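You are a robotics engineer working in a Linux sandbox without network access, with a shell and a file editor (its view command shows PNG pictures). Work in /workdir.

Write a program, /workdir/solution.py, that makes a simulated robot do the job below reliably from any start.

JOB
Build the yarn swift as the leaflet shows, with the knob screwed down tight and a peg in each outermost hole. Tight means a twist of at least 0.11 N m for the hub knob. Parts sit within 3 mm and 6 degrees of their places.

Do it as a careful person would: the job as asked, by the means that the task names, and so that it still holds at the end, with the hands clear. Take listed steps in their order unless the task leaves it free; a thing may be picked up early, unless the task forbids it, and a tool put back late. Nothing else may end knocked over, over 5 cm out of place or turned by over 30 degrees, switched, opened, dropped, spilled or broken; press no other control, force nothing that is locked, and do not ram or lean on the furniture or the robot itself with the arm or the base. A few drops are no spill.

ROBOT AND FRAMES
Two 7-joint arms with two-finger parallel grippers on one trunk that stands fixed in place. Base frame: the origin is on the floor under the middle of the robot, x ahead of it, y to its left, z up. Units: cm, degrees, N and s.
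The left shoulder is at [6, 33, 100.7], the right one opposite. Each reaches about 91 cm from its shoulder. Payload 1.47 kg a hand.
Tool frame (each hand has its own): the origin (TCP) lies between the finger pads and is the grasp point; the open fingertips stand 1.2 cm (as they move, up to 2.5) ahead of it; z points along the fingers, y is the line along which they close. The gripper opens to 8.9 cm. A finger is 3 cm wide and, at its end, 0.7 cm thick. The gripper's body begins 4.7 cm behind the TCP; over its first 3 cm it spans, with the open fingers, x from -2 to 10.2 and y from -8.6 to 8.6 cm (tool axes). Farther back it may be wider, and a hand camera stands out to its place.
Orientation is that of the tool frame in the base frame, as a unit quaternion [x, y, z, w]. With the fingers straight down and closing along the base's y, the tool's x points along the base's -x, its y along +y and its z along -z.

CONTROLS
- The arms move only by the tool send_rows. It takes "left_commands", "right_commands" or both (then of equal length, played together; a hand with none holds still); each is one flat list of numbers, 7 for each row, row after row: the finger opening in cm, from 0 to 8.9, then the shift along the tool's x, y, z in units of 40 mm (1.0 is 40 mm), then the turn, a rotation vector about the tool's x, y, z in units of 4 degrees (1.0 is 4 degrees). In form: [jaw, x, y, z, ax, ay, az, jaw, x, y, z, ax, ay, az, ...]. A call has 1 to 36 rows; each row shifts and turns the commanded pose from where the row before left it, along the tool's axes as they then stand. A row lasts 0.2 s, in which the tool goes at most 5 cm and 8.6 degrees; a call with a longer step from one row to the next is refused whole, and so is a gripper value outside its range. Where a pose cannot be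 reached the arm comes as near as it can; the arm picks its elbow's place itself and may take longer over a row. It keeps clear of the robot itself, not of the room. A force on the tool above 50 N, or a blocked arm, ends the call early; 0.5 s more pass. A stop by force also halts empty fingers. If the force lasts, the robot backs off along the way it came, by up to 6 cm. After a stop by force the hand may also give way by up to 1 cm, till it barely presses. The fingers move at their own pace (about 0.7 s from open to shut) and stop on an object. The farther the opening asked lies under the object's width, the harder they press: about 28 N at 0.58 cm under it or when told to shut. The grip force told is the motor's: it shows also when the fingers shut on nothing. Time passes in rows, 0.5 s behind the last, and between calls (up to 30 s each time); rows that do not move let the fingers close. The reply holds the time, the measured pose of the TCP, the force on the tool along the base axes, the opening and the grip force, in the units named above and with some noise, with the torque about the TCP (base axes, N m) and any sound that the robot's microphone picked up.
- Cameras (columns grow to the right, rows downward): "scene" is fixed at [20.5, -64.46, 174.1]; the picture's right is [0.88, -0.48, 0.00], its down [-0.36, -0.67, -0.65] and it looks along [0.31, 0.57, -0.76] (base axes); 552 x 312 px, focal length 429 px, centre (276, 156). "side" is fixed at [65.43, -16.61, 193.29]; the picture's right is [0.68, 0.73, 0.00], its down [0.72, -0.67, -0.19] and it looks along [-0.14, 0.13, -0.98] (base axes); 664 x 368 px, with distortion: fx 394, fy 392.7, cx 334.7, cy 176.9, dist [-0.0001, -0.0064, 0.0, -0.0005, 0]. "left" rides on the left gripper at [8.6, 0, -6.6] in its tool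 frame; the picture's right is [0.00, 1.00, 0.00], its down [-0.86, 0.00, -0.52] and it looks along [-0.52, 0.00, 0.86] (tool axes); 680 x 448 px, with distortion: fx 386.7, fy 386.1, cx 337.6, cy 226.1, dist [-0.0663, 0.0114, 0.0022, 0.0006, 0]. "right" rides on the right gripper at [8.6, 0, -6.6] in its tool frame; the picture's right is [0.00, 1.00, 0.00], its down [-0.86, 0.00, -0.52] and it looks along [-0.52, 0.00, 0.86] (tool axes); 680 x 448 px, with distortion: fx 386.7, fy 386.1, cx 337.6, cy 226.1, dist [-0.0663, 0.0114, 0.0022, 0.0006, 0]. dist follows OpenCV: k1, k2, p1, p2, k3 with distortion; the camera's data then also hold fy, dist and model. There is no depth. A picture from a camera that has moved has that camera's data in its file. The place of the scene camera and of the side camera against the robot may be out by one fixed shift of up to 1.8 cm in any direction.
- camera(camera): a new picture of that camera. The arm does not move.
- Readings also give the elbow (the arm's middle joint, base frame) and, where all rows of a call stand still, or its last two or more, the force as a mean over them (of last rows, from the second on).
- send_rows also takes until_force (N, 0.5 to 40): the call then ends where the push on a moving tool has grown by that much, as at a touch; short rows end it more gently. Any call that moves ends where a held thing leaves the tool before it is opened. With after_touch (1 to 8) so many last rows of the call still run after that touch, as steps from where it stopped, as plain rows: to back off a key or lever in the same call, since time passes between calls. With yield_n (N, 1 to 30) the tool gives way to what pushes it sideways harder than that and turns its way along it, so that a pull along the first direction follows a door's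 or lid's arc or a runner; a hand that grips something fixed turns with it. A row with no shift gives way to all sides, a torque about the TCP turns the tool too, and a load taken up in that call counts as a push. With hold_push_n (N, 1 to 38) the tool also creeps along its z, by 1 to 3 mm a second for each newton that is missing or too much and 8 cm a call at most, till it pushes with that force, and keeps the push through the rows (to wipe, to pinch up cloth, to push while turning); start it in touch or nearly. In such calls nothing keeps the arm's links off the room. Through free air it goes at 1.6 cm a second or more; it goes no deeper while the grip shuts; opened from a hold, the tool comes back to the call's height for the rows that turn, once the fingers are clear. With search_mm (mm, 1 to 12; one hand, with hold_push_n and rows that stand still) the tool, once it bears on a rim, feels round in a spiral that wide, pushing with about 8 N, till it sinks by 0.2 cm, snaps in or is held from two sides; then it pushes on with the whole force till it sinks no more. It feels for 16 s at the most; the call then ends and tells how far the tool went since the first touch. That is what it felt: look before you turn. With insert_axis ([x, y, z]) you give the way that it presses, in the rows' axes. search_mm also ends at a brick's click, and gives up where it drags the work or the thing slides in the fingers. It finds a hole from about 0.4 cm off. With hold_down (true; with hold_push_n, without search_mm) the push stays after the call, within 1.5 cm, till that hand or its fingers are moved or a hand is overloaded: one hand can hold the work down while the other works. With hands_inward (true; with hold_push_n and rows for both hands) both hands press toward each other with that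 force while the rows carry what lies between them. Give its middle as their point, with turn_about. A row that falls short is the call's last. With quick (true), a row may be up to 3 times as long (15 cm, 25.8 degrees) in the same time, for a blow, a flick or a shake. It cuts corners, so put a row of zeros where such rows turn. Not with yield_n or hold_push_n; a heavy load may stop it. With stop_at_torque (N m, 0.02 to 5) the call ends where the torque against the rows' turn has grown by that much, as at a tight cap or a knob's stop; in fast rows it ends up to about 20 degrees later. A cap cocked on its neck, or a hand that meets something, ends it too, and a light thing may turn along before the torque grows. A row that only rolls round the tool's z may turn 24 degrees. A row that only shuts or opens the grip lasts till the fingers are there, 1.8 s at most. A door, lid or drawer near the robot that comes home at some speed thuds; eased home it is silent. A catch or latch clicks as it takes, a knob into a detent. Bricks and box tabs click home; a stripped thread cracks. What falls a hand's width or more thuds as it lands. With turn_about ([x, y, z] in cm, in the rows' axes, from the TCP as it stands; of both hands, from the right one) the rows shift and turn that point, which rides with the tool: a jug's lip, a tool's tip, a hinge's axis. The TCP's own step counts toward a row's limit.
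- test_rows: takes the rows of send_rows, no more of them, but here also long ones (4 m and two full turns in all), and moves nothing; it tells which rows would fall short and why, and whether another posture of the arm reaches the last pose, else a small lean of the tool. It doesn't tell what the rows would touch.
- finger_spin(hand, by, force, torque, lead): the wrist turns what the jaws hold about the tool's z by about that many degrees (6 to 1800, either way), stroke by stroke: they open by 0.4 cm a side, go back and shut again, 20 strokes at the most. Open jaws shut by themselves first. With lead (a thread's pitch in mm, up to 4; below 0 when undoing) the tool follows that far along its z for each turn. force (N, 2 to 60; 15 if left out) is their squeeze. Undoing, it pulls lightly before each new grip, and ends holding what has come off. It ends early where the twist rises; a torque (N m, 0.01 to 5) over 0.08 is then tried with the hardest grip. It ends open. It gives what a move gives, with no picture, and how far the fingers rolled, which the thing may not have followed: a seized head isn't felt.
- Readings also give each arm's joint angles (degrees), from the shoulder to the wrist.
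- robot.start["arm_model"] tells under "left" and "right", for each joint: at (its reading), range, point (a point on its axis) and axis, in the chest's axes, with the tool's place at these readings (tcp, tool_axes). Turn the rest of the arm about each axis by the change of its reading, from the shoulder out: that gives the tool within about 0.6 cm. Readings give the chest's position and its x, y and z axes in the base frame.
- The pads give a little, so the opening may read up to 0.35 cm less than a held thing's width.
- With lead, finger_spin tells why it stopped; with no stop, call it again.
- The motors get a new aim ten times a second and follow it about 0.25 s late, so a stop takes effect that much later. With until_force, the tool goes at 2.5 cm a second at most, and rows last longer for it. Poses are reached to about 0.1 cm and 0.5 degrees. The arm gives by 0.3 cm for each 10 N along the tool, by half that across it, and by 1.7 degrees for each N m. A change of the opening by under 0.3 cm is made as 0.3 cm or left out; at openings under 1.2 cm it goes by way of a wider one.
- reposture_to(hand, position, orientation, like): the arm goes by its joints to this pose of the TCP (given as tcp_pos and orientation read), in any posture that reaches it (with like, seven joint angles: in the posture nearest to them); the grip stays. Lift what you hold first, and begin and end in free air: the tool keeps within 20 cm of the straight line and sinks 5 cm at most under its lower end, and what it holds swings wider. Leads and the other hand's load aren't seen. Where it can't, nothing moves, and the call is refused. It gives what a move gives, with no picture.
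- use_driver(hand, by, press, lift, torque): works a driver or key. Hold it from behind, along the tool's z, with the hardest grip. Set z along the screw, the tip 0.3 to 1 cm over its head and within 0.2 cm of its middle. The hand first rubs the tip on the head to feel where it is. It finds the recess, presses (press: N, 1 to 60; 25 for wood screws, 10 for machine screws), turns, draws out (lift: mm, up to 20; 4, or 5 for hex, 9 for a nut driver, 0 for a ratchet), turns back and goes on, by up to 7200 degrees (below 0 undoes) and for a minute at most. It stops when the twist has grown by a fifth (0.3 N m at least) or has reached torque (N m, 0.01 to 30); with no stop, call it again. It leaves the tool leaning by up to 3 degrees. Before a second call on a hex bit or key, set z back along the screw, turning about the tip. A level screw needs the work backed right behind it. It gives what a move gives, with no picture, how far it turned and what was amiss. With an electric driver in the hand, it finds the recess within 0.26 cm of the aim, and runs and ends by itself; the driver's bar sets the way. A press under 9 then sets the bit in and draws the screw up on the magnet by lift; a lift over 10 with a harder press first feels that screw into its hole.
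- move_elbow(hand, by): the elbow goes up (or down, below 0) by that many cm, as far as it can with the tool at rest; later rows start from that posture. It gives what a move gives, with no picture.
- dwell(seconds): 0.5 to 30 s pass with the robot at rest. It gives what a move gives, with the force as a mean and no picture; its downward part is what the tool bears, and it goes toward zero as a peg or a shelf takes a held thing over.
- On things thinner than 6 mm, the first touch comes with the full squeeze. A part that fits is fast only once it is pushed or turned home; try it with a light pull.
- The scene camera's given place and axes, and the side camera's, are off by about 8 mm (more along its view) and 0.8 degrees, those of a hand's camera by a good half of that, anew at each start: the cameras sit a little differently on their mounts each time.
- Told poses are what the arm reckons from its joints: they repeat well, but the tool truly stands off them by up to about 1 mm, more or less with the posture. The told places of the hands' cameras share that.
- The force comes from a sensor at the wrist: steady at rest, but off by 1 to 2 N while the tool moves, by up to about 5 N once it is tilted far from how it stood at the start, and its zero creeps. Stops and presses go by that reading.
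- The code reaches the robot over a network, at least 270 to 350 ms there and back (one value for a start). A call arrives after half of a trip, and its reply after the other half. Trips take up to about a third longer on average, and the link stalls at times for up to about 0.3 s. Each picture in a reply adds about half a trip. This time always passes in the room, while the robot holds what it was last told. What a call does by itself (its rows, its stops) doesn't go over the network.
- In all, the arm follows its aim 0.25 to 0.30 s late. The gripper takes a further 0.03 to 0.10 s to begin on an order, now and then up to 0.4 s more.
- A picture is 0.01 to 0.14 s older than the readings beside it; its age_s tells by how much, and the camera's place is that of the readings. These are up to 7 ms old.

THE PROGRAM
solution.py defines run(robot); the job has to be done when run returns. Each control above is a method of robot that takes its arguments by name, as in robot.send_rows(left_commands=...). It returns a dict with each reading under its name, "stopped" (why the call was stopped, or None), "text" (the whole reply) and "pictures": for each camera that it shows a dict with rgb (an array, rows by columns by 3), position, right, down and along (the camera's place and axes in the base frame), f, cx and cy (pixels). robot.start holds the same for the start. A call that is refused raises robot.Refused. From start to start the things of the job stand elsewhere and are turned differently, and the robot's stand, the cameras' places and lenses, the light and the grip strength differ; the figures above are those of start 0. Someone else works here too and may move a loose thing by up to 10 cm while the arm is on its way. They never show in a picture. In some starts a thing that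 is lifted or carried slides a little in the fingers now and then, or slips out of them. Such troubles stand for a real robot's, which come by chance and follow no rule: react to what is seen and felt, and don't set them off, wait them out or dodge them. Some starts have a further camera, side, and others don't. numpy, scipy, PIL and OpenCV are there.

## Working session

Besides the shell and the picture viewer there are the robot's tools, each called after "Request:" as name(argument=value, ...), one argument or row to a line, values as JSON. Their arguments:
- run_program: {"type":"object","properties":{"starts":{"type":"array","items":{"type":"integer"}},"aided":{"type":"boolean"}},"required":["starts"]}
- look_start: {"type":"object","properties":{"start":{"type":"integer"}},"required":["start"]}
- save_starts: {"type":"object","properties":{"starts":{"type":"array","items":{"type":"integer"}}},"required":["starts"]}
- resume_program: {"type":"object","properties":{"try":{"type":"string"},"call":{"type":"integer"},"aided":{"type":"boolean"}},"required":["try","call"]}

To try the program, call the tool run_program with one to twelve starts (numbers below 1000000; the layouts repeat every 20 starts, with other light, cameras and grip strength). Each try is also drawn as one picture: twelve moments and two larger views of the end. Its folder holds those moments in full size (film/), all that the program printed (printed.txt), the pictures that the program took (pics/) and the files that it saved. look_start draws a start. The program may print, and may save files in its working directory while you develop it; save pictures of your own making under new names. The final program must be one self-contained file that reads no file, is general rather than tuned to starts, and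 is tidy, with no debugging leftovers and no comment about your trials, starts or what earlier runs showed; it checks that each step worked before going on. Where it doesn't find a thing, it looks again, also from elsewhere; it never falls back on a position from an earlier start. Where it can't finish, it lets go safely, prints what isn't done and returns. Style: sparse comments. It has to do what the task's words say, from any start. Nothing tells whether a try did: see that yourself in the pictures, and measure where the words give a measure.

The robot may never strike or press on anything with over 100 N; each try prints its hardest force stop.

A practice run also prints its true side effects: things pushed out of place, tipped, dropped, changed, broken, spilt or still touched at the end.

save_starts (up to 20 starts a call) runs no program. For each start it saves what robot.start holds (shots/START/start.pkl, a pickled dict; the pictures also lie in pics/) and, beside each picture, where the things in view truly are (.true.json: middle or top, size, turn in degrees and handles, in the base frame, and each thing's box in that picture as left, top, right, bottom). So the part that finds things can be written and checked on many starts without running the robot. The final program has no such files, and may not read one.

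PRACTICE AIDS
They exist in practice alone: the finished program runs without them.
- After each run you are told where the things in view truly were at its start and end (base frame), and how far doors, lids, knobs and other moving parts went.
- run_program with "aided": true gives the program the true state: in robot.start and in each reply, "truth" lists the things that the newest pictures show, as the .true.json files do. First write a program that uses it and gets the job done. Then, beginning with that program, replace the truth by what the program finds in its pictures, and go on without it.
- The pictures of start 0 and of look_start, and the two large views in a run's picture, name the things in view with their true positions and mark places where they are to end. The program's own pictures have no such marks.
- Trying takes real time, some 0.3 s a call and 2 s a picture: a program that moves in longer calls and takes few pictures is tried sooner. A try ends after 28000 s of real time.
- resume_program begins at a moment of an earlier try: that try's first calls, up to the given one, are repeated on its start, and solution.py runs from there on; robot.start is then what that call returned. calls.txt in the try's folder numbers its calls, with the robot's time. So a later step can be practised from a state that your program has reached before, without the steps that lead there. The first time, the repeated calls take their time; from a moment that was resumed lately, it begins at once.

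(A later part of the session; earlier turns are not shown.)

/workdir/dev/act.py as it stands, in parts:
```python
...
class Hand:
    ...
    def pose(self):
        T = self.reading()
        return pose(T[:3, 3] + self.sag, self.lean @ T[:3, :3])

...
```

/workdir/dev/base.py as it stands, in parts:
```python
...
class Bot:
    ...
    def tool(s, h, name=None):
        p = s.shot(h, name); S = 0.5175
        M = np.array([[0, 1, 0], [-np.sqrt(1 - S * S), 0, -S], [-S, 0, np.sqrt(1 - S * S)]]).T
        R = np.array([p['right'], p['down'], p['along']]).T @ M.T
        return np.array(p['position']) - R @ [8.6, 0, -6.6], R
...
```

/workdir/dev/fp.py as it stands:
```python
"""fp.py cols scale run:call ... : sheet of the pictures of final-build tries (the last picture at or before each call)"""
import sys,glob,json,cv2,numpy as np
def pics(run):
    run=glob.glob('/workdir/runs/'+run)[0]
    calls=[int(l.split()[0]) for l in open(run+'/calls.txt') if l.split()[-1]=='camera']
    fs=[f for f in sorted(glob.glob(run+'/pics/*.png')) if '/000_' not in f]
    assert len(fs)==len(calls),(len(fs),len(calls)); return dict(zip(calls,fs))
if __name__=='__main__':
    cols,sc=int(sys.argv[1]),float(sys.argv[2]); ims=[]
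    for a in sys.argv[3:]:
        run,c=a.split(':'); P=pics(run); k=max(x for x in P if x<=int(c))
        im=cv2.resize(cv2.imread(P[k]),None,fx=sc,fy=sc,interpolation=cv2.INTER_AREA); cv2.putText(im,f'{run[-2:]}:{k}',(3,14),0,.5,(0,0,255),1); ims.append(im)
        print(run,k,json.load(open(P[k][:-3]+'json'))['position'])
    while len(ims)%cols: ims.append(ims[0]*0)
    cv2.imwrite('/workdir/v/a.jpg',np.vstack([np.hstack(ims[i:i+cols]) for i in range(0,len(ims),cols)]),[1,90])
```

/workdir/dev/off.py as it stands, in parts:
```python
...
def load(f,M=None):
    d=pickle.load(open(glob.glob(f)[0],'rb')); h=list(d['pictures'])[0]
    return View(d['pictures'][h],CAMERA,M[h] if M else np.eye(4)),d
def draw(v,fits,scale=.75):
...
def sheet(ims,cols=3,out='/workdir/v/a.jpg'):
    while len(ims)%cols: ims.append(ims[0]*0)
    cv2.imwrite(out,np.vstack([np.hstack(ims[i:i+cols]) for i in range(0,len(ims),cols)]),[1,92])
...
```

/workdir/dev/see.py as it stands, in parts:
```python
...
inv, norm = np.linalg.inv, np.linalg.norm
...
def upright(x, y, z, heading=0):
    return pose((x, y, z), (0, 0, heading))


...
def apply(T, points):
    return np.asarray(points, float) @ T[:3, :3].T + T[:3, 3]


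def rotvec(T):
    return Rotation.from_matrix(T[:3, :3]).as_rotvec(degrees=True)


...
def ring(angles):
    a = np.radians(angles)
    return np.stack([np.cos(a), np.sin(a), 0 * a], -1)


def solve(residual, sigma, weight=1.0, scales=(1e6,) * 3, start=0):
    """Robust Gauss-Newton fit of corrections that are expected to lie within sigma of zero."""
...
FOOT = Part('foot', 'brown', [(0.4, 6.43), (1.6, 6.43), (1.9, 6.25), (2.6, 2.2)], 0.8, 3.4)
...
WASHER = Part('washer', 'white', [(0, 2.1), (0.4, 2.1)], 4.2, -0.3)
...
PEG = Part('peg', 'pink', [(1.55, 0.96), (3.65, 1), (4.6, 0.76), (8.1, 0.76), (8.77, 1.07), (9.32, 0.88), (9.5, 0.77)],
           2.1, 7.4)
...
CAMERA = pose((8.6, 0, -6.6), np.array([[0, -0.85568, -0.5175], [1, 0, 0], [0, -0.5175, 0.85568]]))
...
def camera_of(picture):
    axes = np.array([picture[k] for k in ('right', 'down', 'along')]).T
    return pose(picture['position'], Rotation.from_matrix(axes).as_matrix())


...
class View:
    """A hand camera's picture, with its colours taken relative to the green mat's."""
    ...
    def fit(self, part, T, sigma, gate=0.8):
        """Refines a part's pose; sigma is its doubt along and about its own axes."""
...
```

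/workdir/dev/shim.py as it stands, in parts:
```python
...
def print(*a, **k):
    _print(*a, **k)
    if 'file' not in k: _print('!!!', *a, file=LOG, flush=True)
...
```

```bash
cd /workdir && python dev/fp.py 3 0.7 041_start80:257 041_start80:259 041_start80:261 041_start80:263 041_start80:265 041_start80:267 041_start80:268 041_start80:270 041_start80:272 041_start80:346 041_start80:348 041_start80:349; ls runs/041_start80/pics | tail -5; cat runs/041_start80/pics/000_right.json | head -c 600
```

```text
041_start80 257 [49.83, 19.63, 99.77]
041_start80 259 [49.79, 19.63, 98.19]
041_start80 261 [49.81, 19.58, 98.48]
041_start80 263 [49.79, 19.59, 98.79]
041_start80 265 [49.78, 19.58, 99.09]
041_start80 267 [49.78, 19.56, 99.39]
041_start80 268 [49.78, 19.56, 99.38]
041_start80 270 [49.76, 19.65, 99.66]
041_start80 272 [49.77, 19.6, 98.18]
041_start80 346 [49.71, 19.49, 99.41]
041_start80 348 [72.91, -19.29, 95.15]
041_start80 349 [72.92, -19.29, 95.18]
663_right.png
665_right.json
665_right.png
667_right.json
667_right.png
{"position": [35.39, -14.81, 112.06], "right": [0.0014, 1.0, -0.0005], "down": [0.8562, -0.001, 0.5165], "along": [0.5165, -0.0012, -0.8562], "f": 386.7, "cx": 337.6, "cy": 226.1, "fy": 386.1, "dist": [-0.0663, 0.0114, 0.0022, 0.0006, 0], "model": "radial", "age_s": 0.028}
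```

View /workdir/v/a.jpg

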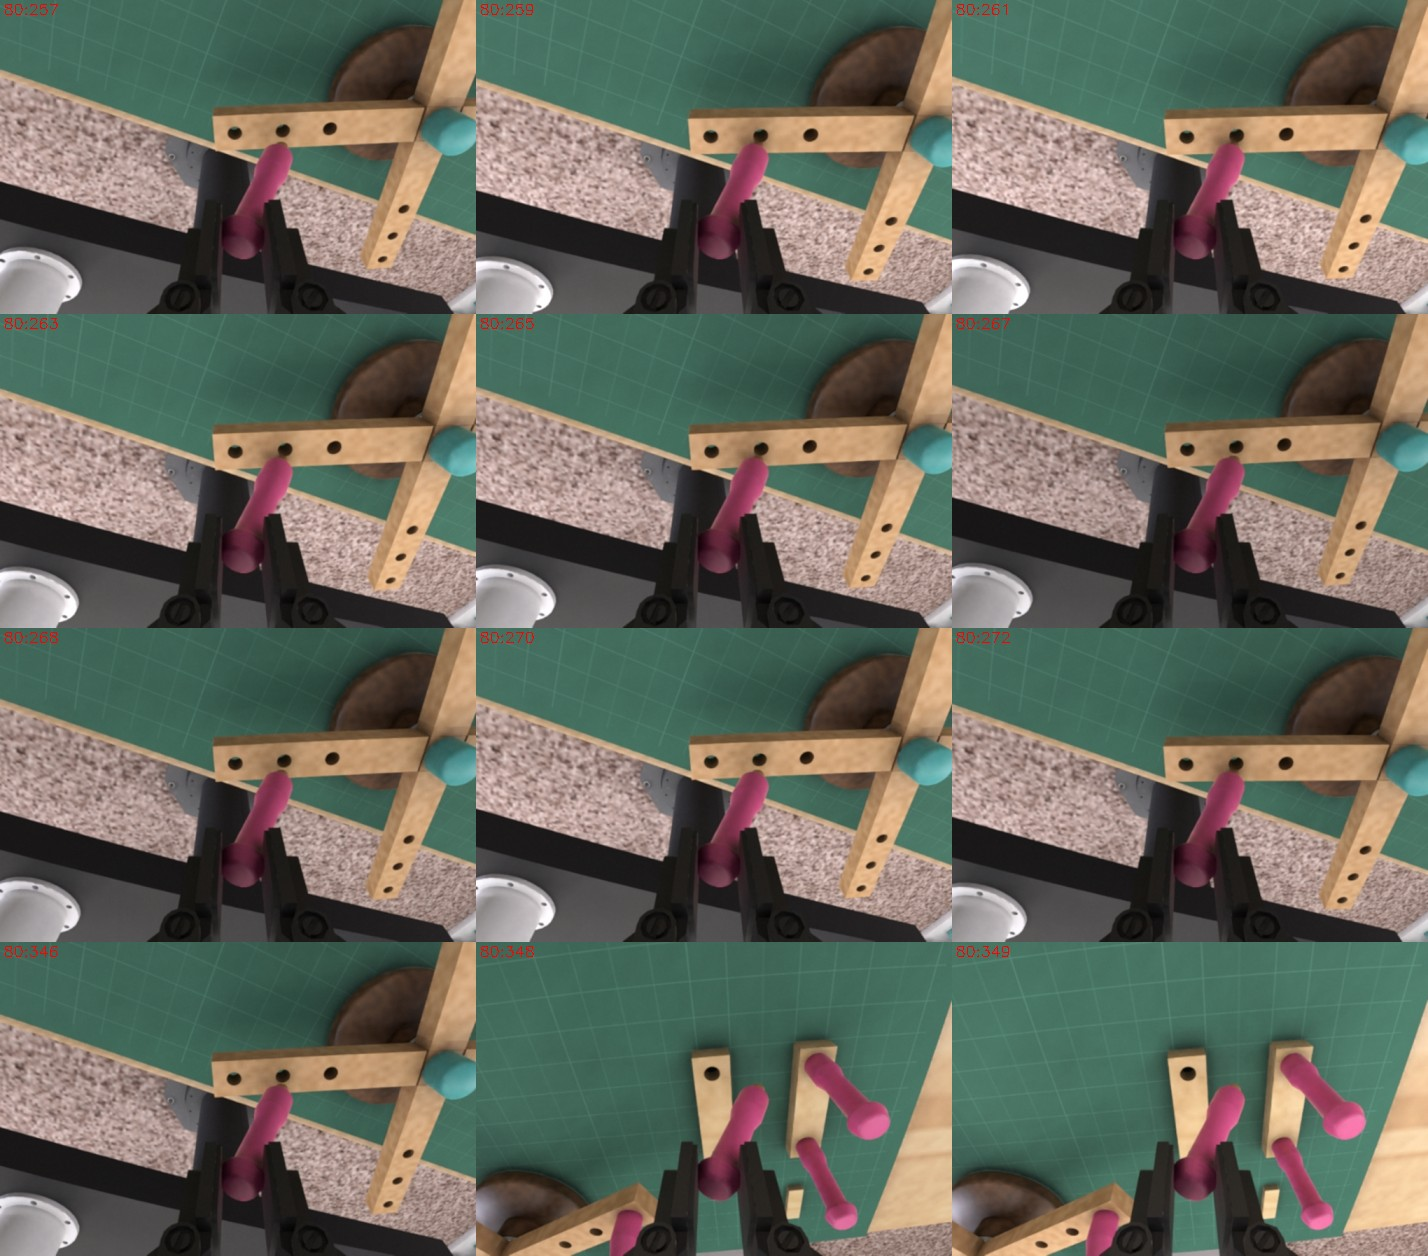

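```bash
cd /workdir && python dev/fp.py 3 0.6 041_start80:242 041_start80:244 041_start80:249 041_start80:251 041_start80:253 041_start80:255 041_start80:216 041_start80:218 041_start80:360; sed -n '241,251p;346,358p' runs/041_start80/calls.txt | tr '\n' ';'
```

```text
041_start80 242 [72.67, -19.87, 96.74]
041_start80 244 [73.18, -19.78, 96.87]
041_start80 249 [73.15, -19.78, 94.93]
041_start80 251 [51.07, 19.83, 100.9]
041_start80 253 [49.79, 19.69, 99.82]
041_start80 255 [49.67, 19.75, 99.84]
041_start80 216 [64.03, -14.82, 94.93]
041_start80 218 [66.43, -1.06, 100.74]
041_start80 360 [48.96, 2.06, 121.35]
241 626.6 s send_rows;242 626.9 s camera;243 628.5 s send_rows;244 628.8 s camera;245 630.4 s send_rows;246 633.7 s send_rows;247 635.2 s send_rows;248 637.0 s send_rows;249 637.4 s camera;250 643.7 s send_rows;251 644.0 s camera;346 771.1 s camera;347 777.5 s send_rows;348 777.8 s camera;349 778.4 s camera;350 781.4 s send_rows;351 784.4 s reposture_to;352 787.7 s send_rows;353 789.1 s send_rows;354 790.4 s send_rows;355 792.3 s send_rows;356 794.8 s send_rows;357 797.7 s reposture_to;358 799.0 s send_rows;
```

View /workdir/v/a.jpg

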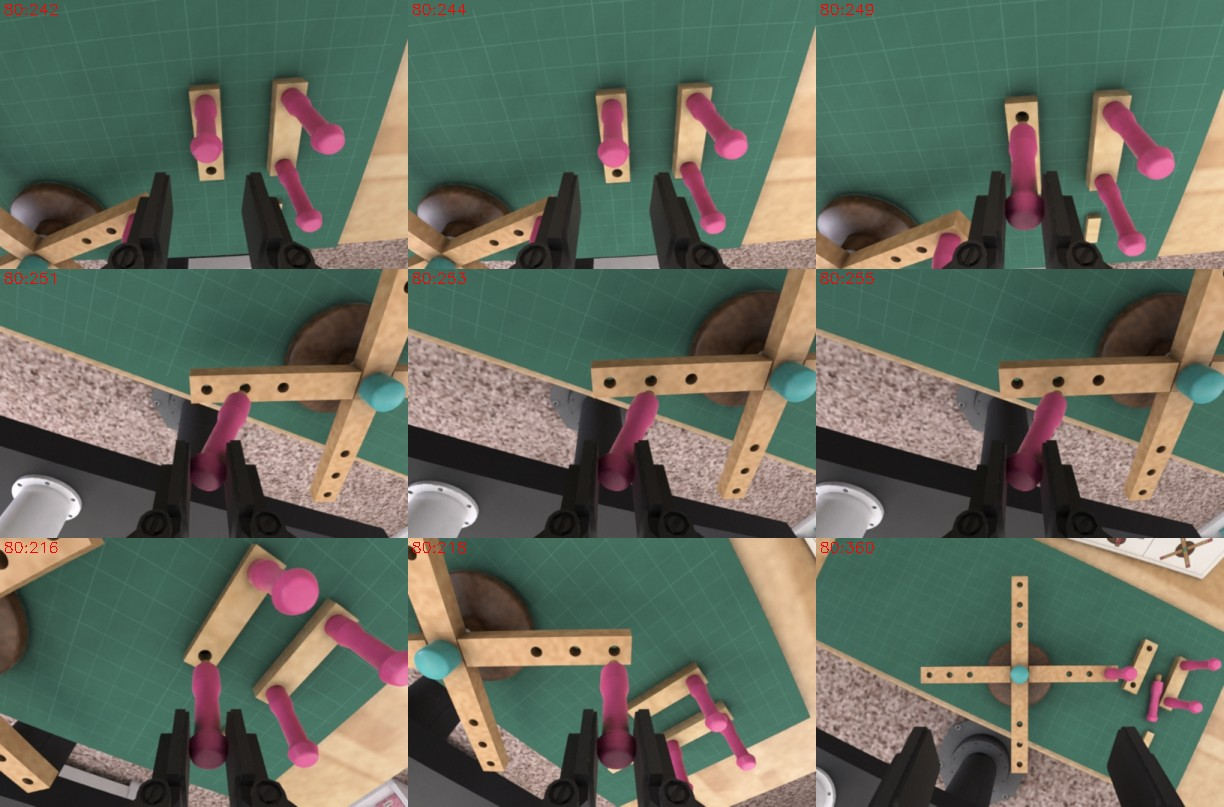

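```bash
cd /workdir && cat > dev/offf.py <<'EOF'
"""offline views of final-build tries"""
from off import *
import fp
def fview(run, call, mount=np.eye(4)):
    P = fp.pics(run); f = P[max(x for x in P if x <= call)]
    p = json.load(open(f[:-3] + 'json')); p['rgb'] = cv2.imread(f)[:, :, ::-1].copy()
    return View(p, CAMERA, mount)
EOF
cat > /tmp/t1.py <<'EOF'
import sys; sys.path.insert(0,'/workdir/dev')
from offf import *
DOWN = pose(turn=(180,0,0))
tips=np.sqrt(5.5**2-(2.1/2-.9)**2)-3
held=inv(pose((0,0,7.4+tips))@DOWN)
v=fview('041_start80',249)
f=v.fit(PEG,v.tool@held,(.5,.5,.5,1,1,.1),1.0); held=inv(v.tool)@f.pose
print(held[:3,3],f.score,f.support)
ims=[]
for c in (216,218,220,249,251,253,259,346,348):
    v=fview('041_start80',c); e=v.tool@held
    firm=v.fit(PEG,e,(0.3,0.3,0.04,3,0.3,0.3),.5)
    out=[]
    for a in (-24,-12,0,12,24):
        T=e@pose((0,0,8.77))@pose(turn=(a,0,0))@pose((0,0,-8.77))
        g=v.fit(PEG,T,(1,1,.5,8,8,.1),1.0); out.append(g)
    b=max(out,key=lambda g:g.score); D=inv(e)@b.pose
    print(c,'firm %.0f %.2f'%(firm.score,firm.support),[(round(g.score),round(g.support,2)) for g in out],rotvec(D),apply(D,(0,0,8.77))-(0,0,8.77))
    if c in (249,251,348): ims+= [draw(v,[(PEG,firm.pose)],1)[150:,220:500],draw(v,[(PEG,b.pose)],1)[150:,220:500]]
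sheet(ims,6)
EOF
python /tmp/t1.py
```

```text
[-0.49  0.3  10.18] 247.492734829233 0.6439560117052369
216 firm 255 0.66 [(71, np.float64(0.18)), (256, np.float64(0.66)), (256, np.float64(0.66)), (256, np.float64(0.66)), (65, np.float64(0.16))] [ 0.18 -0.21  0.  ] [-0.05  0.01  0.03]
218 firm 237 0.61 [(76, np.float64(0.19)), (76, np.float64(0.19)), (239, np.float64(0.62)), (239, np.float64(0.62)), (74, np.float64(0.18))] [ 0.79 -0.58 -0.06] [-0.1  -0.01 -0.02]
220 firm 234 0.61 [(70, np.float64(0.18)), (235, np.float64(0.61)), (235, np.float64(0.61)), (235, np.float64(0.61)), (68, np.float64(0.17))] [ 0.6  -0.24 -0.  ] [-0.06  0.    0.02]
249 firm 248 0.64 [(77, np.float64(0.2)), (118, np.float64(0.31)), (248, np.float64(0.64)), (247, np.float64(0.64)), (90, np.float64(0.23))] [-0.01  0.01  0.  ] [-0.01  0.   -0.  ]
251 firm 65 0.17 [(194, np.float64(0.52)), (194, np.float64(0.52)), (66, np.float64(0.17)), (74, np.float64(0.21)), (66, np.float64(0.16))] [-19.25   0.25  -0.05] [ 0.02 -0.01 -0.49]
253 firm 69 0.18 [(190, np.float64(0.51)), (190, np.float64(0.5)), (71, np.float64(0.18)), (68, np.float64(0.2)), (66, np.float64(0.21))] [-18.99   0.92  -0.2 ] [ 0.14 -0.02 -0.4 ]
259 firm 69 0.18 [(182, np.float64(0.48)), (182, np.float64(0.48)), (69, np.float64(0.18)), (66, np.float64(0.19)), (70, np.float64(0.17))] [-19.09   0.63  -0.07] [ 0.08 -0.02 -0.44]
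346 firm 67 0.18 [(198, np.float64(0.53)), (196, np.float64(0.52)), (67, np.float64(0.17)), (71, np.float64(0.21)), (73, np.float64(0.18))] [-19.66   0.21  -0.04] [-0.01  0.01 -0.52]
348 firm 51 0.13 [(228, np.float64(0.6)), (224, np.float64(0.6)), (66, np.float64(0.19)), (67, np.float64(0.19)), (59, np.float64(0.16))] [-20.14  -1.17   0.25] [-0.23 -0.01 -0.7 ]
```

View /workdir/v/a.jpg

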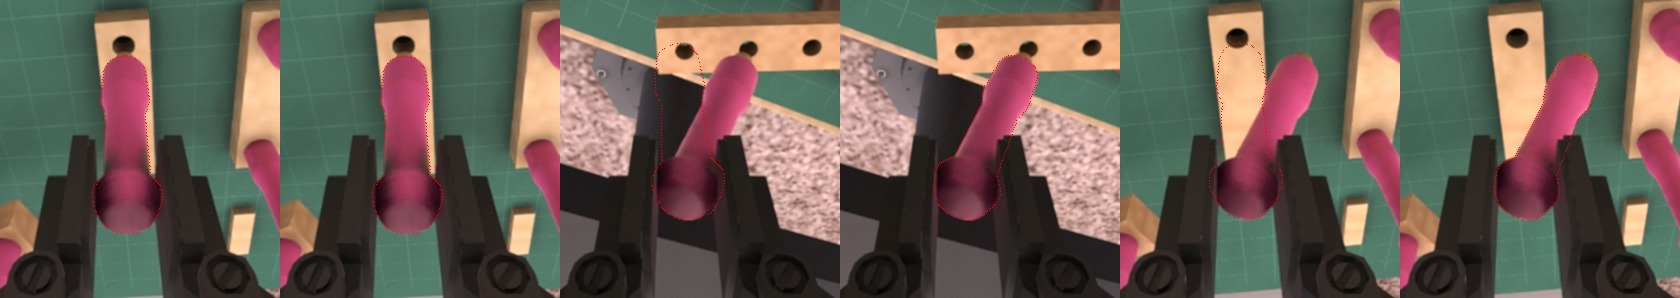

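```bash
cd /workdir && python - <<'EOF'
import glob,re,collections,numpy as np
S=collections.defaultdict(list)
for f in glob.glob('runs/0[2-3]*/log.txt'):
    cur=None
    for l in open(f):
        if l.startswith('#'): 
            if cur: S[cur[0]].append((cur[1],cur[2],f.split('/')[1],n))
            cur=None; n=l.split()[0]
        m=re.match(r'\s+in_hand\s+(.*?) \[.* sc (\d+) su ([\d.]+)',l)
        if m:
            su=float(m.group(3))
            if not cur or su>cur[1]: cur=(m.group(1),su,int(m.group(2)))
for k,v in S.items():
    a=np.array([x[0] for x in v]); print(k,len(v),np.percentile(a,[0,1,5,50,100]).round(2),sorted(v)[:5])
EOF
grep -n camera runs/041_start80/calls.txt | tail -32 | cut -d: -f2 | cut -d' ' -f1 | tr '\n' ' '; python dev/fp.py 3 0.65 041_start80:610 041_start80:585 041_start80:560
```

```text
spacer 51 [0.24 0.24 0.28 0.5  0.63] [(0.24, 147, '029_start36', '#107'), (0.25, 144, '039_start116', '#193'), (0.25, 146, '032_start56', '#91'), (0.3, 178, '039_start115', '#136'), (0.32, 162, '026_start4', '#137')]
washer 186 [0.31 0.39 0.43 0.6  0.76] [(0.31, 108, '037_start106', '#107'), (0.36, 134, '026_start13', '#168'), (0.39, 145, '026_start13', '#182'), (0.41, 154, '026_start13', '#172'), (0.41, 155, '026_start13', '#178')]
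tch up 165 [0.02 0.02 0.04 0.04 0.07] [(0.02, 248, '021_start6', '#311'), (0.02, 249, '021_start6', '#308'), (0.02, 249, '021_start6', '#314'), (0.02, 275, '021_start6', '#316'), (0.02, 281, '021_start6', '#306')]
h down 159 [0.04 0.04 0.04 0.05 0.12] [(0.04, 475, '029_start24', '#171'), (0.04, 487, '037_start109', '#156'), (0.04, 494, '037_start109', '#160'), (0.04, 495, '029_start37', '#136'), (0.04, 496, '029_start35', '#139')]
knob 157 [0.3  0.3  0.32 0.47 0.75] [(0.3, 92, '032_start44', '#179'), (0.3, 95, '039_start118', '#178'), (0.3, 96, '039_start116', '#279'), (0.3, 102, '039_start115', '#225'), (0.3, 105, '032_start40', '#207')]
peg 893 [0.43 0.46 0.52 0.61 0.72] [(0.43, 169, '029_start34', '#261'), (0.43, 178, '029_start39', '#244'), (0.44, 185, '029_start39', '#248'), (0.44, 189, '030_start36', '#451'), (0.45, 181, '032_start56', '#336')]
512 514 516 518 523 525 527 529 538 540 545 547 552 554 556 558 567 569 571 573 578 580 582 584 593 595 600 602 607 609 611 613 041_start80 609 [66.42, -26.83, 120.99]
041_start80 584 [66.83, -21.69, 89.95]
041_start80 558 [66.64, -21.73, 89.52]
```

View /workdir/v/a.jpg

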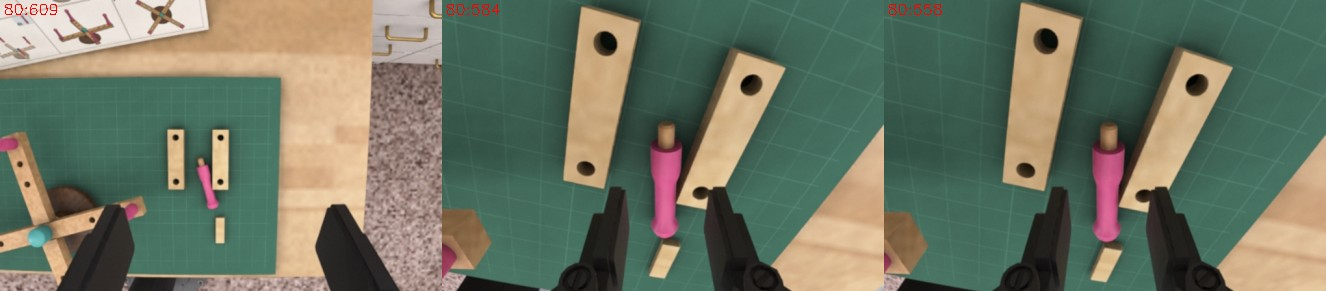

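```bash
cd /workdir && python - <<'EOF'
import sys,json; sys.path.insert(0,'dev')
import fp
P=fp.pics('041_start86')
print(' | '.join(f"{k}{f[-9]} {json.load(open(f[:-3]+'json'))['position']}".replace(', ',' ') for k,f in P.items() if 85<k<260))
EOF
```

```text
87r [53.83 -7.73 95.32] | 89r [53.67 -7.95 93.85] | 91r [53.76 -7.95 94.01] | 97r [53.78 -7.88 98.53] | 102r [36.95 -39.78 93.62] | 104r [33.77 -36.23 89.97] | 109r [34.03 -36.85 87.92] | 111r [53.49 -8.77 94.71] | 113r [53.24 -8.59 93.23] | 115r [53.39 -8.65 93.29] | 118r [53.29 -8.63 93.78] | 120r [53.54 -8.99 93.33] | 122r [54.14 -9.6 93.97] | 124r [54.1 -9.75 93.99] | 128r [54.3 -9.71 94.2] | 130r [54.16 -9.73 94.05] | 142r [47.45 -1.67 121.62] | 144r [56.25 -2.43 98.5] | 149_ [60.4 38.19 121.16] | 151_ [60.23 14.22 121.08] | 156r [60.28 2.17 121.08] | 158r [60.25 -17.76 121.29] | 163_ [49.19 19.88 121.0] | 165_ [49.11 -4.0 121.24] | 170r [49.26 -15.98 120.95] | 172r [49.22 -36.01 121.3] | 174r [41.97 -42.12 93.59] | 176r [32.04 -37.45 89.96] | 183_ [47.76 -1.76 121.28] | 185_ [56.18 -0.66 98.44] | 187_ [49.15 19.93 121.15] | 189_ [49.21 -4.11 121.12] | 194r [49.35 -16.16 121.26] | 196r [49.19 -35.99 121.28] | 198r [42.74 -41.81 93.53] | 200r [32.41 -38.12 89.96] | 211r [47.5 -1.4 121.46] | 213r [56.21 -2.61 98.54] | 218_ [61.2 23.85 121.08] | 220_ [61.25 -0.15 120.95] | 225r [61.32 -11.99 120.82] | 227r [61.23 -32.07 121.18] | 229r [43.21 -42.95 93.56] | 231r [38.28 -43.41 89.87] | 236r [37.98 -43.44 87.99] | 238r [52.76 -7.75 93.98] | 240r [52.79 -7.61 93.04] | 242r [53.12 -8.04 93.0] | 244r [52.92 -7.99 93.24] | 246r [52.96 -8.18 93.34] | 255_ [47.52 -1.72 121.41] | 257_ [56.26 -0.48 98.52] | 259_ [56.69 25.92 93.66]
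```

```bash
cd /workdir && python dev/fp.py 4 0.55 $(for c in 104 109 111 113 115 118 120 122 124 128 130 174 176 198 200 231; do echo 041_start86:$c; done) >/dev/null; sed -n '104,143p;176,182p' runs/041_start86/calls.txt | tr '\n' ';'
```

```text
104 215.2 s camera;105 216.7 s send_rows;106 220.0 s send_rows;107 222.0 s send_rows;108 223.9 s send_rows;109 224.2 s camera;110 229.0 s send_rows;111 229.3 s camera;112 231.2 s send_rows;113 231.5 s camera;114 233.1 s send_rows;115 233.4 s camera;116 236.3 s send_rows;117 237.8 s send_rows;118 238.1 s camera;119 239.7 s send_rows;120 240.0 s camera;121 241.9 s send_rows;122 242.2 s camera;123 243.9 s send_rows;124 244.2 s camera;125 248.3 s send_rows;126 265.7 s send_rows;127 267.4 s send_rows;128 267.7 s camera;129 269.4 s send_rows;130 269.6 s camera;131 274.2 s send_rows;132 291.6 s send_rows;133 293.3 s send_rows;134 298.2 s send_rows;135 302.8 s send_rows;136 304.1 s send_rows;137 305.9 s send_rows;138 308.6 s send_rows;139 312.9 s reposture_to;140 314.1 s send_rows;141 318.4 s send_rows;142 318.6 s camera;143 321.1 s send_rows;176 391.6 s camera;177 393.0 s send_rows;178 394.6 s send_rows;179 397.1 s send_rows;180 401.0 s reposture_to;181 402.5 s send_rows;182 406.9 s send_rows;
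```

View /workdir/v/a.jpg

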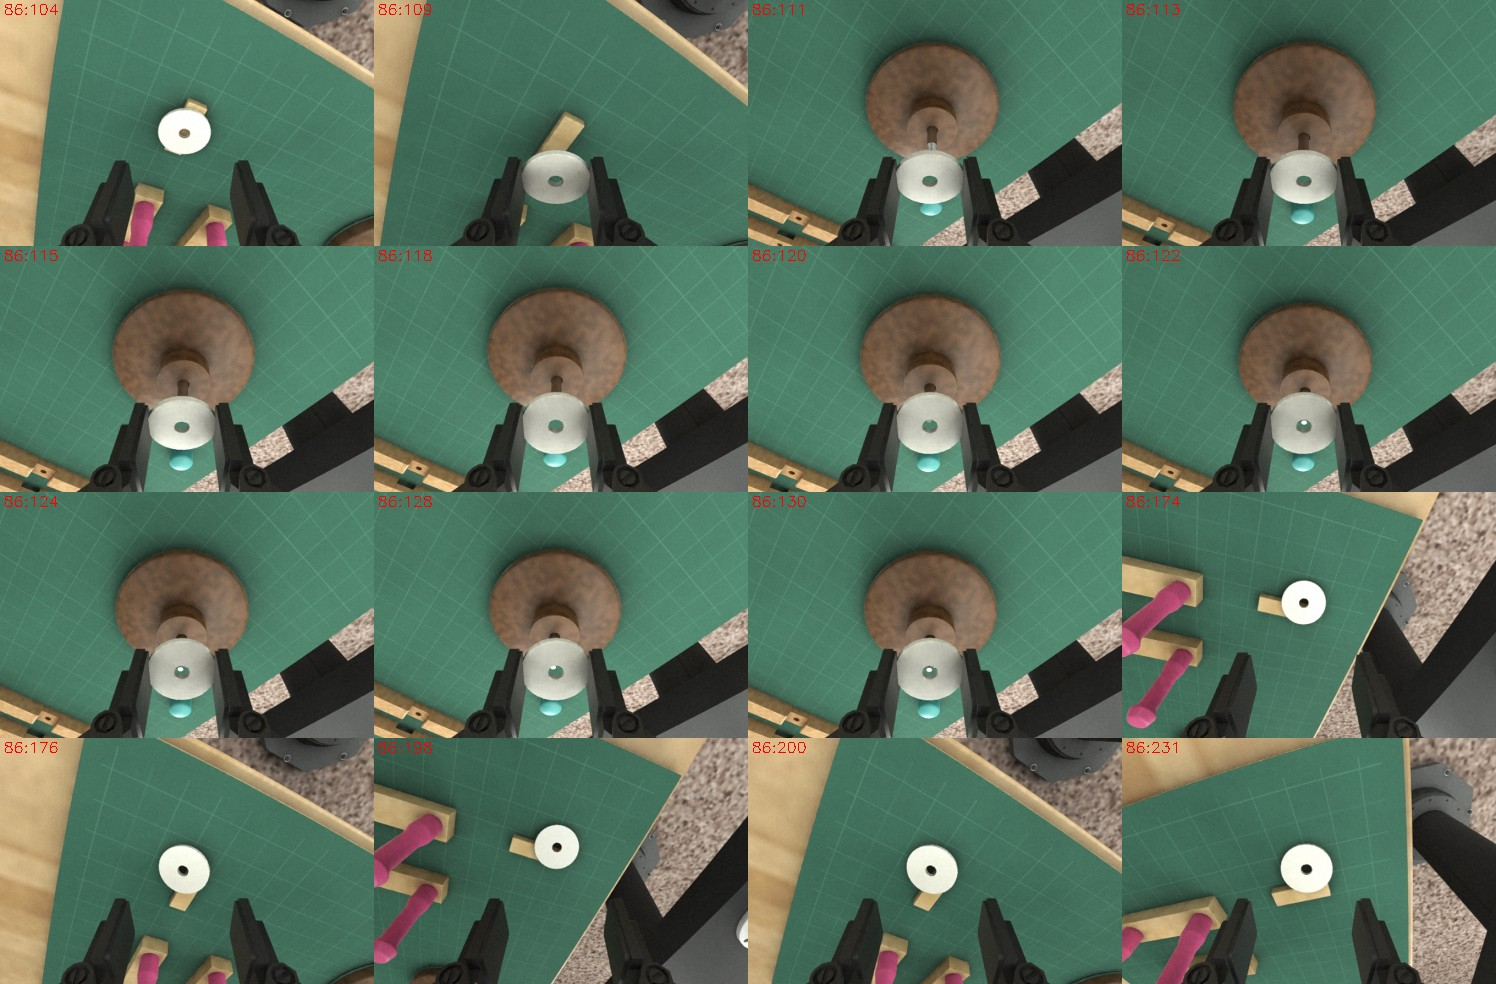

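```bash
cd /workdir && python - <<'EOF'
import sys,json; sys.path.insert(0,'dev')
import fp
P=fp.pics('040_start72')
print(' | '.join(f"{k} {json.load(open(f[:-3]+'json'))['position']}".replace(', ',' ') for k,f in P.items() if 95<k<175))
EOF
cat > /tmp/t2.py <<'EOF'
import sys; sys.path.insert(0,'/workdir/dev')
from offf import *
DOWN = pose(turn=(180,0,0))
tips=np.sqrt(5.5**2-(4.2/2-.9)**2)-3
held=inv(pose((0,0,-.3+tips))@DOWN)
ims=[]
for run,cs in (('041_start86',(109,111,113,115,118,120,124,130,236,238,246)),):
  for c in cs:
    v=fview(run,c); e=v.tool@held
    firm=v.fit(WASHER,e,(1,.5,1,.2,.5,.3),1.0)
    out=[v.fit(WASHER,e@pose(turn=(0,a,0)),(.6,.5,.6,.2,10,.3),.8) for a in (-20,0,20)]
    b=max(out,key=lambda g:g.score); D=inv(e)@b.pose; F=inv(e)@firm.pose
    print(c,'firm %.0f %.2f'%(firm.score,firm.support),F[:3,3],[round(g.score) for g in out],D[:3,3],rotvec(D))
    if c in (109,115,124): ims+= [draw(v,[(WASHER,firm.pose)],1)[220:420,240:440],draw(v,[(WASHER,b.pose)],1)[220:420,240:440]]
sheet([cv2.resize(i,None,fx=2,fy=2,interpolation=cv2.INTER_NEAREST) for i in ims[::2]+ims[1::2]],3)
EOF
python /tmp/t2.py
```

```text
98 [42.45 -5.52 98.38] | 106 [42.17 -45.17 93.5] | 108 [38.55 -40.7 89.77] | 113 [38.64 -40.71 87.74] | 115 [52.9 -5.29 94.42] | 117 [53.18 -5.41 92.85] | 119 [52.77 -5.0 91.87] | 123 [52.72 -5.06 92.08] | 125 [52.75 -5.24 91.88] | 129 [52.76 -5.19 92.16] | 141 [47.37 1.39 121.49] | 143 [56.14 1.97 98.46] | 145 [54.31 14.66 121.08] | 147 [54.51 -9.46 120.9] | 152 [54.27 -21.3 120.84] | 154 [54.28 -41.56 120.92] | 159 [66.55 18.51 121.17] | 161 [66.32 -5.59 120.93] | 166 [66.37 -17.73 121.3] | 168 [66.43 -37.64 121.09] | 170 [42.2 -45.04 93.44] | 172 [38.58 -40.72 89.78]
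109 firm 157 0.45 [-0.31  0.23 -0.42] [95, 166, 123] [-0.51  0.23 -0.62] [ 0.    1.76 -0.  ]
111 firm 194 0.60 [-1.    0.24 -0.96] [201, 128, 164] [-0.94  0.24 -0.9 ] [ 0.   -0.48 -0.  ]
113 firm 174 0.50 [-0.33  0.22 -0.46] [210, 199, 167] [-0.94  0.24 -0.89] [ 0.03 -0.63 -0.01]
115 firm 173 0.50 [-0.34  0.22 -0.46] [211, 138, 161] [-0.92  0.24 -0.87] [-0.   -0.79  0.  ]
118 firm 91 0.25 [-0.02  0.29  0.07] [12, 166, 166] [-0.9   0.27 -0.85] [ 0.05  9.81 -0.01]
120 firm 76 0.21 [-0.01  0.27  0.07] [11, 158, 159] [-0.92  0.27 -0.87] [ 0.05 10.43  0.  ]
124 firm 84 0.23 [-0.03  0.29  0.06] [19, 166, 165] [-0.94  0.28 -0.88] [ 0.03 10.3  -0.01]
130 firm 75 0.21 [-0.04  0.28  0.06] [18, 138, 162] [-0.94  0.28 -0.87] [ 0.02 11.08 -0.  ]
236 firm 98 0.28 [-0.1   0.09 -0.17] [52, 154, 153] [-0.91  0.18 -1.  ] [-0.06  8.31  0.01]
238 firm 82 0.23 [-0.    0.   -0.19] [79, 7, 145] [-1.01  0.14 -1.26] [-0.01 10.9   0.  ]
246 firm 112 0.33 [-0.52  0.18 -0.76] [101, 149, 139] [-0.96  0.18 -1.22] [-0.06  4.4   0.01]
```

View /workdir/v/a.jpg

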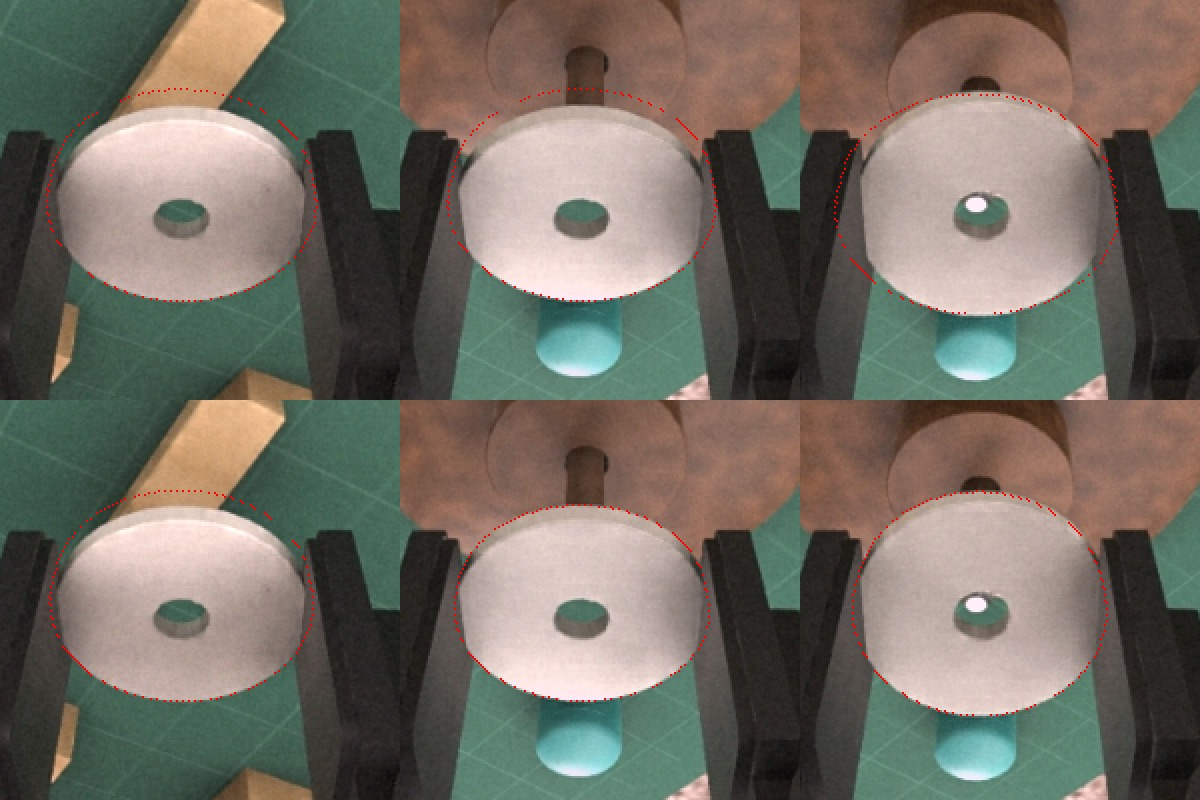

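Request:
save_starts(
  starts=[72,80,86],
)

```text
shots/72: start.pkl, pics/000_scene.true.json, pics/000_right.true.json, pics/000_left.true.json, pics/000_side.true.json
shots/80: start.pkl, pics/000_scene.true.json, pics/000_right.true.json, pics/000_left.true.json, pics/000_side.true.json
shots/86: start.pkl, pics/000_scene.true.json, pics/000_right.true.json, pics/000_left.true.json, pics/000_side.true.json
```

```bash
cd /workdir && cat > dev/offf.py <<'EOF'
"""offline views of final-build tries (needs shots/N/start.pkl)"""
from off import *
import fp, functools
DOWN = pose(turn=(180,0,0))
@functools.cache
def lens(run, side):
    s = pickle.load(open('/workdir/shots/%s/start.pkl' % run.split('start')[1], 'rb'))
    R = pose(s[side + '_tcp_pos'], Rotation.from_quat(s[side + '_orientation']).as_matrix())
    told = inv(R) @ camera_of(s['pictures'][side])
    return CAMERA @ pose((0, 0, (told[2, 3] - CAMERA[2, 3]) / CAMERA[2, 2]))
def fview(run, call, mount=np.eye(4)):
    P = fp.pics(run); f = P[max(x for x in P if x <= call)]
    p = json.load(open(f[:-3] + 'json')); p['rgb'] = cv2.imread(f)[:, :, ::-1].copy()
    return View(p, lens(run, 'left' if 'left' in f else 'right'), mount)
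def fmount(run, calls, xy, floor=75.3):
    views = [fview(run, c) for c in calls]; foot = upright(*xy, floor)
    def scatter(x): return np.ravel([apply(v.told @ pose(x[:3], x[3:6]), p) for v, p in zip(views, seen)] - np.r_[x[6:], floor])
    for _ in range(3):
        seen = [(inv(v.camera) @ v.fit(FOOT, foot, (2, 2, 2, .05, .05, .05), 1.5).pose)[:3, 3] for v in views]
        x, miss = solve(scatter, [.3, .3, .8] + [.5] * 3 + [999] * 2, .04 ** -2); foot = upright(*x[6:], floor)
        for v in views: v.camera = v.told @ pose(x[:3], x[3:6])
    print('mount', x, miss.std()); return pose(x[:3], x[3:6]), foot
EOF
python - <<'EOF'
import sys,json; sys.path.insert(0,'dev')
import fp
for r in ('041_start86','040_start72'):
  P=fp.pics(r)
  print(' | '.join(f"{k}{f[-9]} {[round(a) for a in json.load(open(f[:-3]+'json'))['position']]}".replace(', ',' ') for k,f in P.items() if 30<k<88))
EOF
grep -h "swift foot" runs/040_start72/printed.txt | head -3; python - <<'EOF'
import sys; sys.path.insert(0,'/workdir/dev')
from offf import *
for r in ('041_start86','040_start72'): print(inv(CAMERA)@lens(r,'right')[:,3])
EOF
```

```text
38r [39 1 96] | 40r [47 6 103] | 42r [52 -6 98] | 44r [55 12 93] | 46r [55 -6 103] | 48r [48 -10 96] | 50r [49 -10 92] | 58_ [49 7 96] | 60_ [56 1 103] | 62_ [45 -7 98] | 64_ [63 -6 93] | 66_ [46 -10 103] | 68_ [40 -4 95] | 70_ [40 -5 92] | 78r [50 -46 93] | 80r [51 -46 90] | 85r [51 -46 88] | 87r [54 -8 95]
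33_ [65 33 121] | 35_ [65 9 121] | 40r [65 -4 121] | 42r [65 -23 121] | 44r [39 5 95] | 46r [46 10 103] | 48r [52 -2 98] | 50r [55 16 93] | 52r [55 -2 103] | 54r [49 -7 95] | 56r [49 -7 92] | 64_ [48 10 96] | 66_ [55 4 104] | 68_ [44 -4 98] | 70_ [63 -2 93] | 72_ [46 -7 104] | 74_ [40 -1 96] | 76_ [40 -2 93] | 81_ [35 -13 94] | 83_ [34 -13 90]
[ 0.    0.   -0.05  1.  ]
[ 0.  0. -0.  1.]
```

```bash
cd /workdir && cat > /tmp/t3.py <<'EOF'
import sys; sys.path.insert(0,'/workdir/dev')
from offf import *
tips=np.sqrt(5.5**2-(4.2/2-.9)**2)-3
def in_hand(view,held,part=WASHER):
    expected=view.tool@held; swing=.2
    firm = view.fit(part, expected, (0.3, 0.3, 0.04, swing, 0.3, 0.3), 0.5)
    slid = [view.fit(part, expected @ pose((x, 0, z)), (0.3, 0.3, 0.3, swing, 0.3, 0.3), 0.4) for x, z, _ in 0.4 * ring(np.arange(0, 360, 90))]
    tipped = view.fit(part, expected, (1, 0.3, 1, swing, 0.5, 0.3), 1.0)
    free = max(*slid, tipped, key=lambda fit: fit.score)
    return free if free.score > 1.15 * firm.score + 10 else firm
ims=[]
for run,cal,xy,cs in (('041_start86',(38,40,42,44,46,48),(47.8,-1.5),(109,111,113,115,118,120,122,124,130)),('040_start72',(44,46,48,50,52,54),(47.6,1.5),(113,115,117,119,123,125,129))):
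  M,foot=fmount(run,cal,xy)
  nom=held=inv(pose((0,0,-.3+tips))@DOWN)
  for c in cs:
    v=fview(run,c,M); e=v.tool@nom
    f=in_hand(v,held); held=inv(v.tool)@f.pose
    out=[v.fit(WASHER,e@pose((x,0,z),(0,a,0)),(.6,.3,.6,.2,10,.3),.6) for a in (-10,0,10) for x,z in ((0,0),(-.5,-.5),(-1,-1),(0,-.6),(-.6,0))]
    b=max(out,key=lambda g:g.score); D=inv(e)@b.pose; F=inv(e)@f.pose
    hub=v.fit(FOOT,foot,(1, 1, 0.07, 0.05, 0.05, 0.05)).pose
    print(c,'prog %.0f %.2f'%(f.score,f.support),F[:3,3],'%.1f'%rotvec(F)[1],'| best %.0f'%b.score,D[:3,3],'%.1f'%rotvec(D)[1],'| off post prog',(f.pose-hub)[:3,3],'best',(b.pose-hub)[:3,3])
    if c in (115,119,123,124): ims+= [draw(v,[(WASHER,f.pose)],1)[220:420,240:440],draw(v,[(WASHER,b.pose)],1)[220:420,240:440]]
sheet([cv2.resize(i,None,fx=1.5,fy=1.5,interpolation=cv2.INTER_NEAREST) for i in ims[::2]+ims[1::2]],len(ims)//2)
EOF
python /tmp/t3.py
```

```text
mount [ 0.18 -0.32 -0.81 -0.24  0.04  0.19 47.59 -1.79] 0.02122856215031324
109 prog 138 0.42 [-0.13  0.06 -0.15] -1.0 | best 169 [-0.22  0.06 -0.24] -0.8 | off post prog [ -5.96 -30.7    3.77] best [ -5.89 -30.66   3.68]
111 prog 190 0.58 [-0.15  0.05 -0.18] -1.1 | best 200 [-0.34  0.06 -0.38] 0.5 | off post prog [ 0.31 -0.2  10.49] best [ 0.19 -0.05 10.3 ]
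113 prog 202 0.62 [-0.18  0.05 -0.2 ] -1.1 | best 210 [-0.27  0.05 -0.29] -0.3 | off post prog [-0.   -0.07  9.  ] best [-0.06 -0.    8.91]
115 prog 205 0.63 [-0.19  0.05 -0.21] -1.1 | best 212 [-0.3   0.06 -0.33] -0.1 | off post prog [ 0.14 -0.1   9.03] best [ 0.07 -0.01  8.91]
118 prog 80 0.22 [0.78 0.1  0.79] -0.7 | best 169 [-0.29  0.09 -0.31] 10.8 | off post prog [ 0.73 -0.79 10.52] best [0.04 0.02 9.42]
120 prog 71 0.19 [0.8  0.1  0.81] -0.6 | best 161 [-0.29  0.09 -0.31] 11.2 | off post prog [ 0.98 -1.19 10.1 ] best [ 0.26 -0.36  8.98]
122 prog 85 0.23 [0.8  0.14 0.81] -0.4 | best 156 [-0.36  0.09 -0.37] 11.7 | off post prog [ 1.61 -1.76 10.73] best [ 0.82 -0.9   9.55]
124 prog 87 0.24 [0.81 0.14 0.81] -0.3 | best 167 [-0.31  0.09 -0.33] 11.1 | off post prog [ 1.55 -1.92 10.79] best [ 0.79 -1.1   9.65]
130 prog 81 0.22 [0.82 0.15 0.84] -0.1 | best 163 [-0.3   0.09 -0.3 ] 11.7 | off post prog [ 1.66 -1.93 10.8 ] best [ 0.9  -1.11  9.66]
mount [ 0.03  0.21 -0.48  0.11  0.09 -0.09 47.27  1.61] 0.020195933151924084
113 prog 207 0.60 [-0.05  0.04 -0.08] -0.4 | best 218 [-0.09  0.05 -0.11] -0.5 | off post prog [ -0.48 -39.41   3.69] best [ -0.45 -39.41   3.66]
115 prog 107 0.32 [-0.61  0.05 -0.11] -0.4 | best 134 [-0.55  0.07  0.41] 10.4 | off post prog [-0.28  0.23 10.34] best [-0.22  0.19 10.87]
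117 prog 184 0.50 [-0.02  0.05  1.05] -0.3 | best 132 [-0.73  0.08  0.23] 12.0 | off post prog [ 0.34 -0.41  9.92] best [-0.1   0.16  9.11]
119 prog 198 0.54 [-0.01  0.04  1.06] -0.2 | best 143 [-0.55  0.06  0.42] 10.4 | off post prog [-0.03  0.02  8.94] best [-0.36  0.45  8.3 ]
123 prog 184 0.50 [-0.01  0.04  1.06] -0.1 | best 129 [-0.57  0.04  0.39] 10.8 | off post prog [-0.06  0.17  9.15] best [-0.42  0.6   8.47]
125 prog 187 0.50 [-0.01  0.04  1.06] -0.1 | best 133 [-0.62  0.05  0.35] 11.0 | off post prog [-0.05 -0.    8.91] best [-0.43  0.47  8.2 ]
129 prog 185 0.50 [-0.01  0.04  1.06] -0.1 | best 134 [-0.65  0.05  0.32] 11.5 | off post prog [-0.03  0.04  9.2 ] best [-0.43  0.53  8.45]
```

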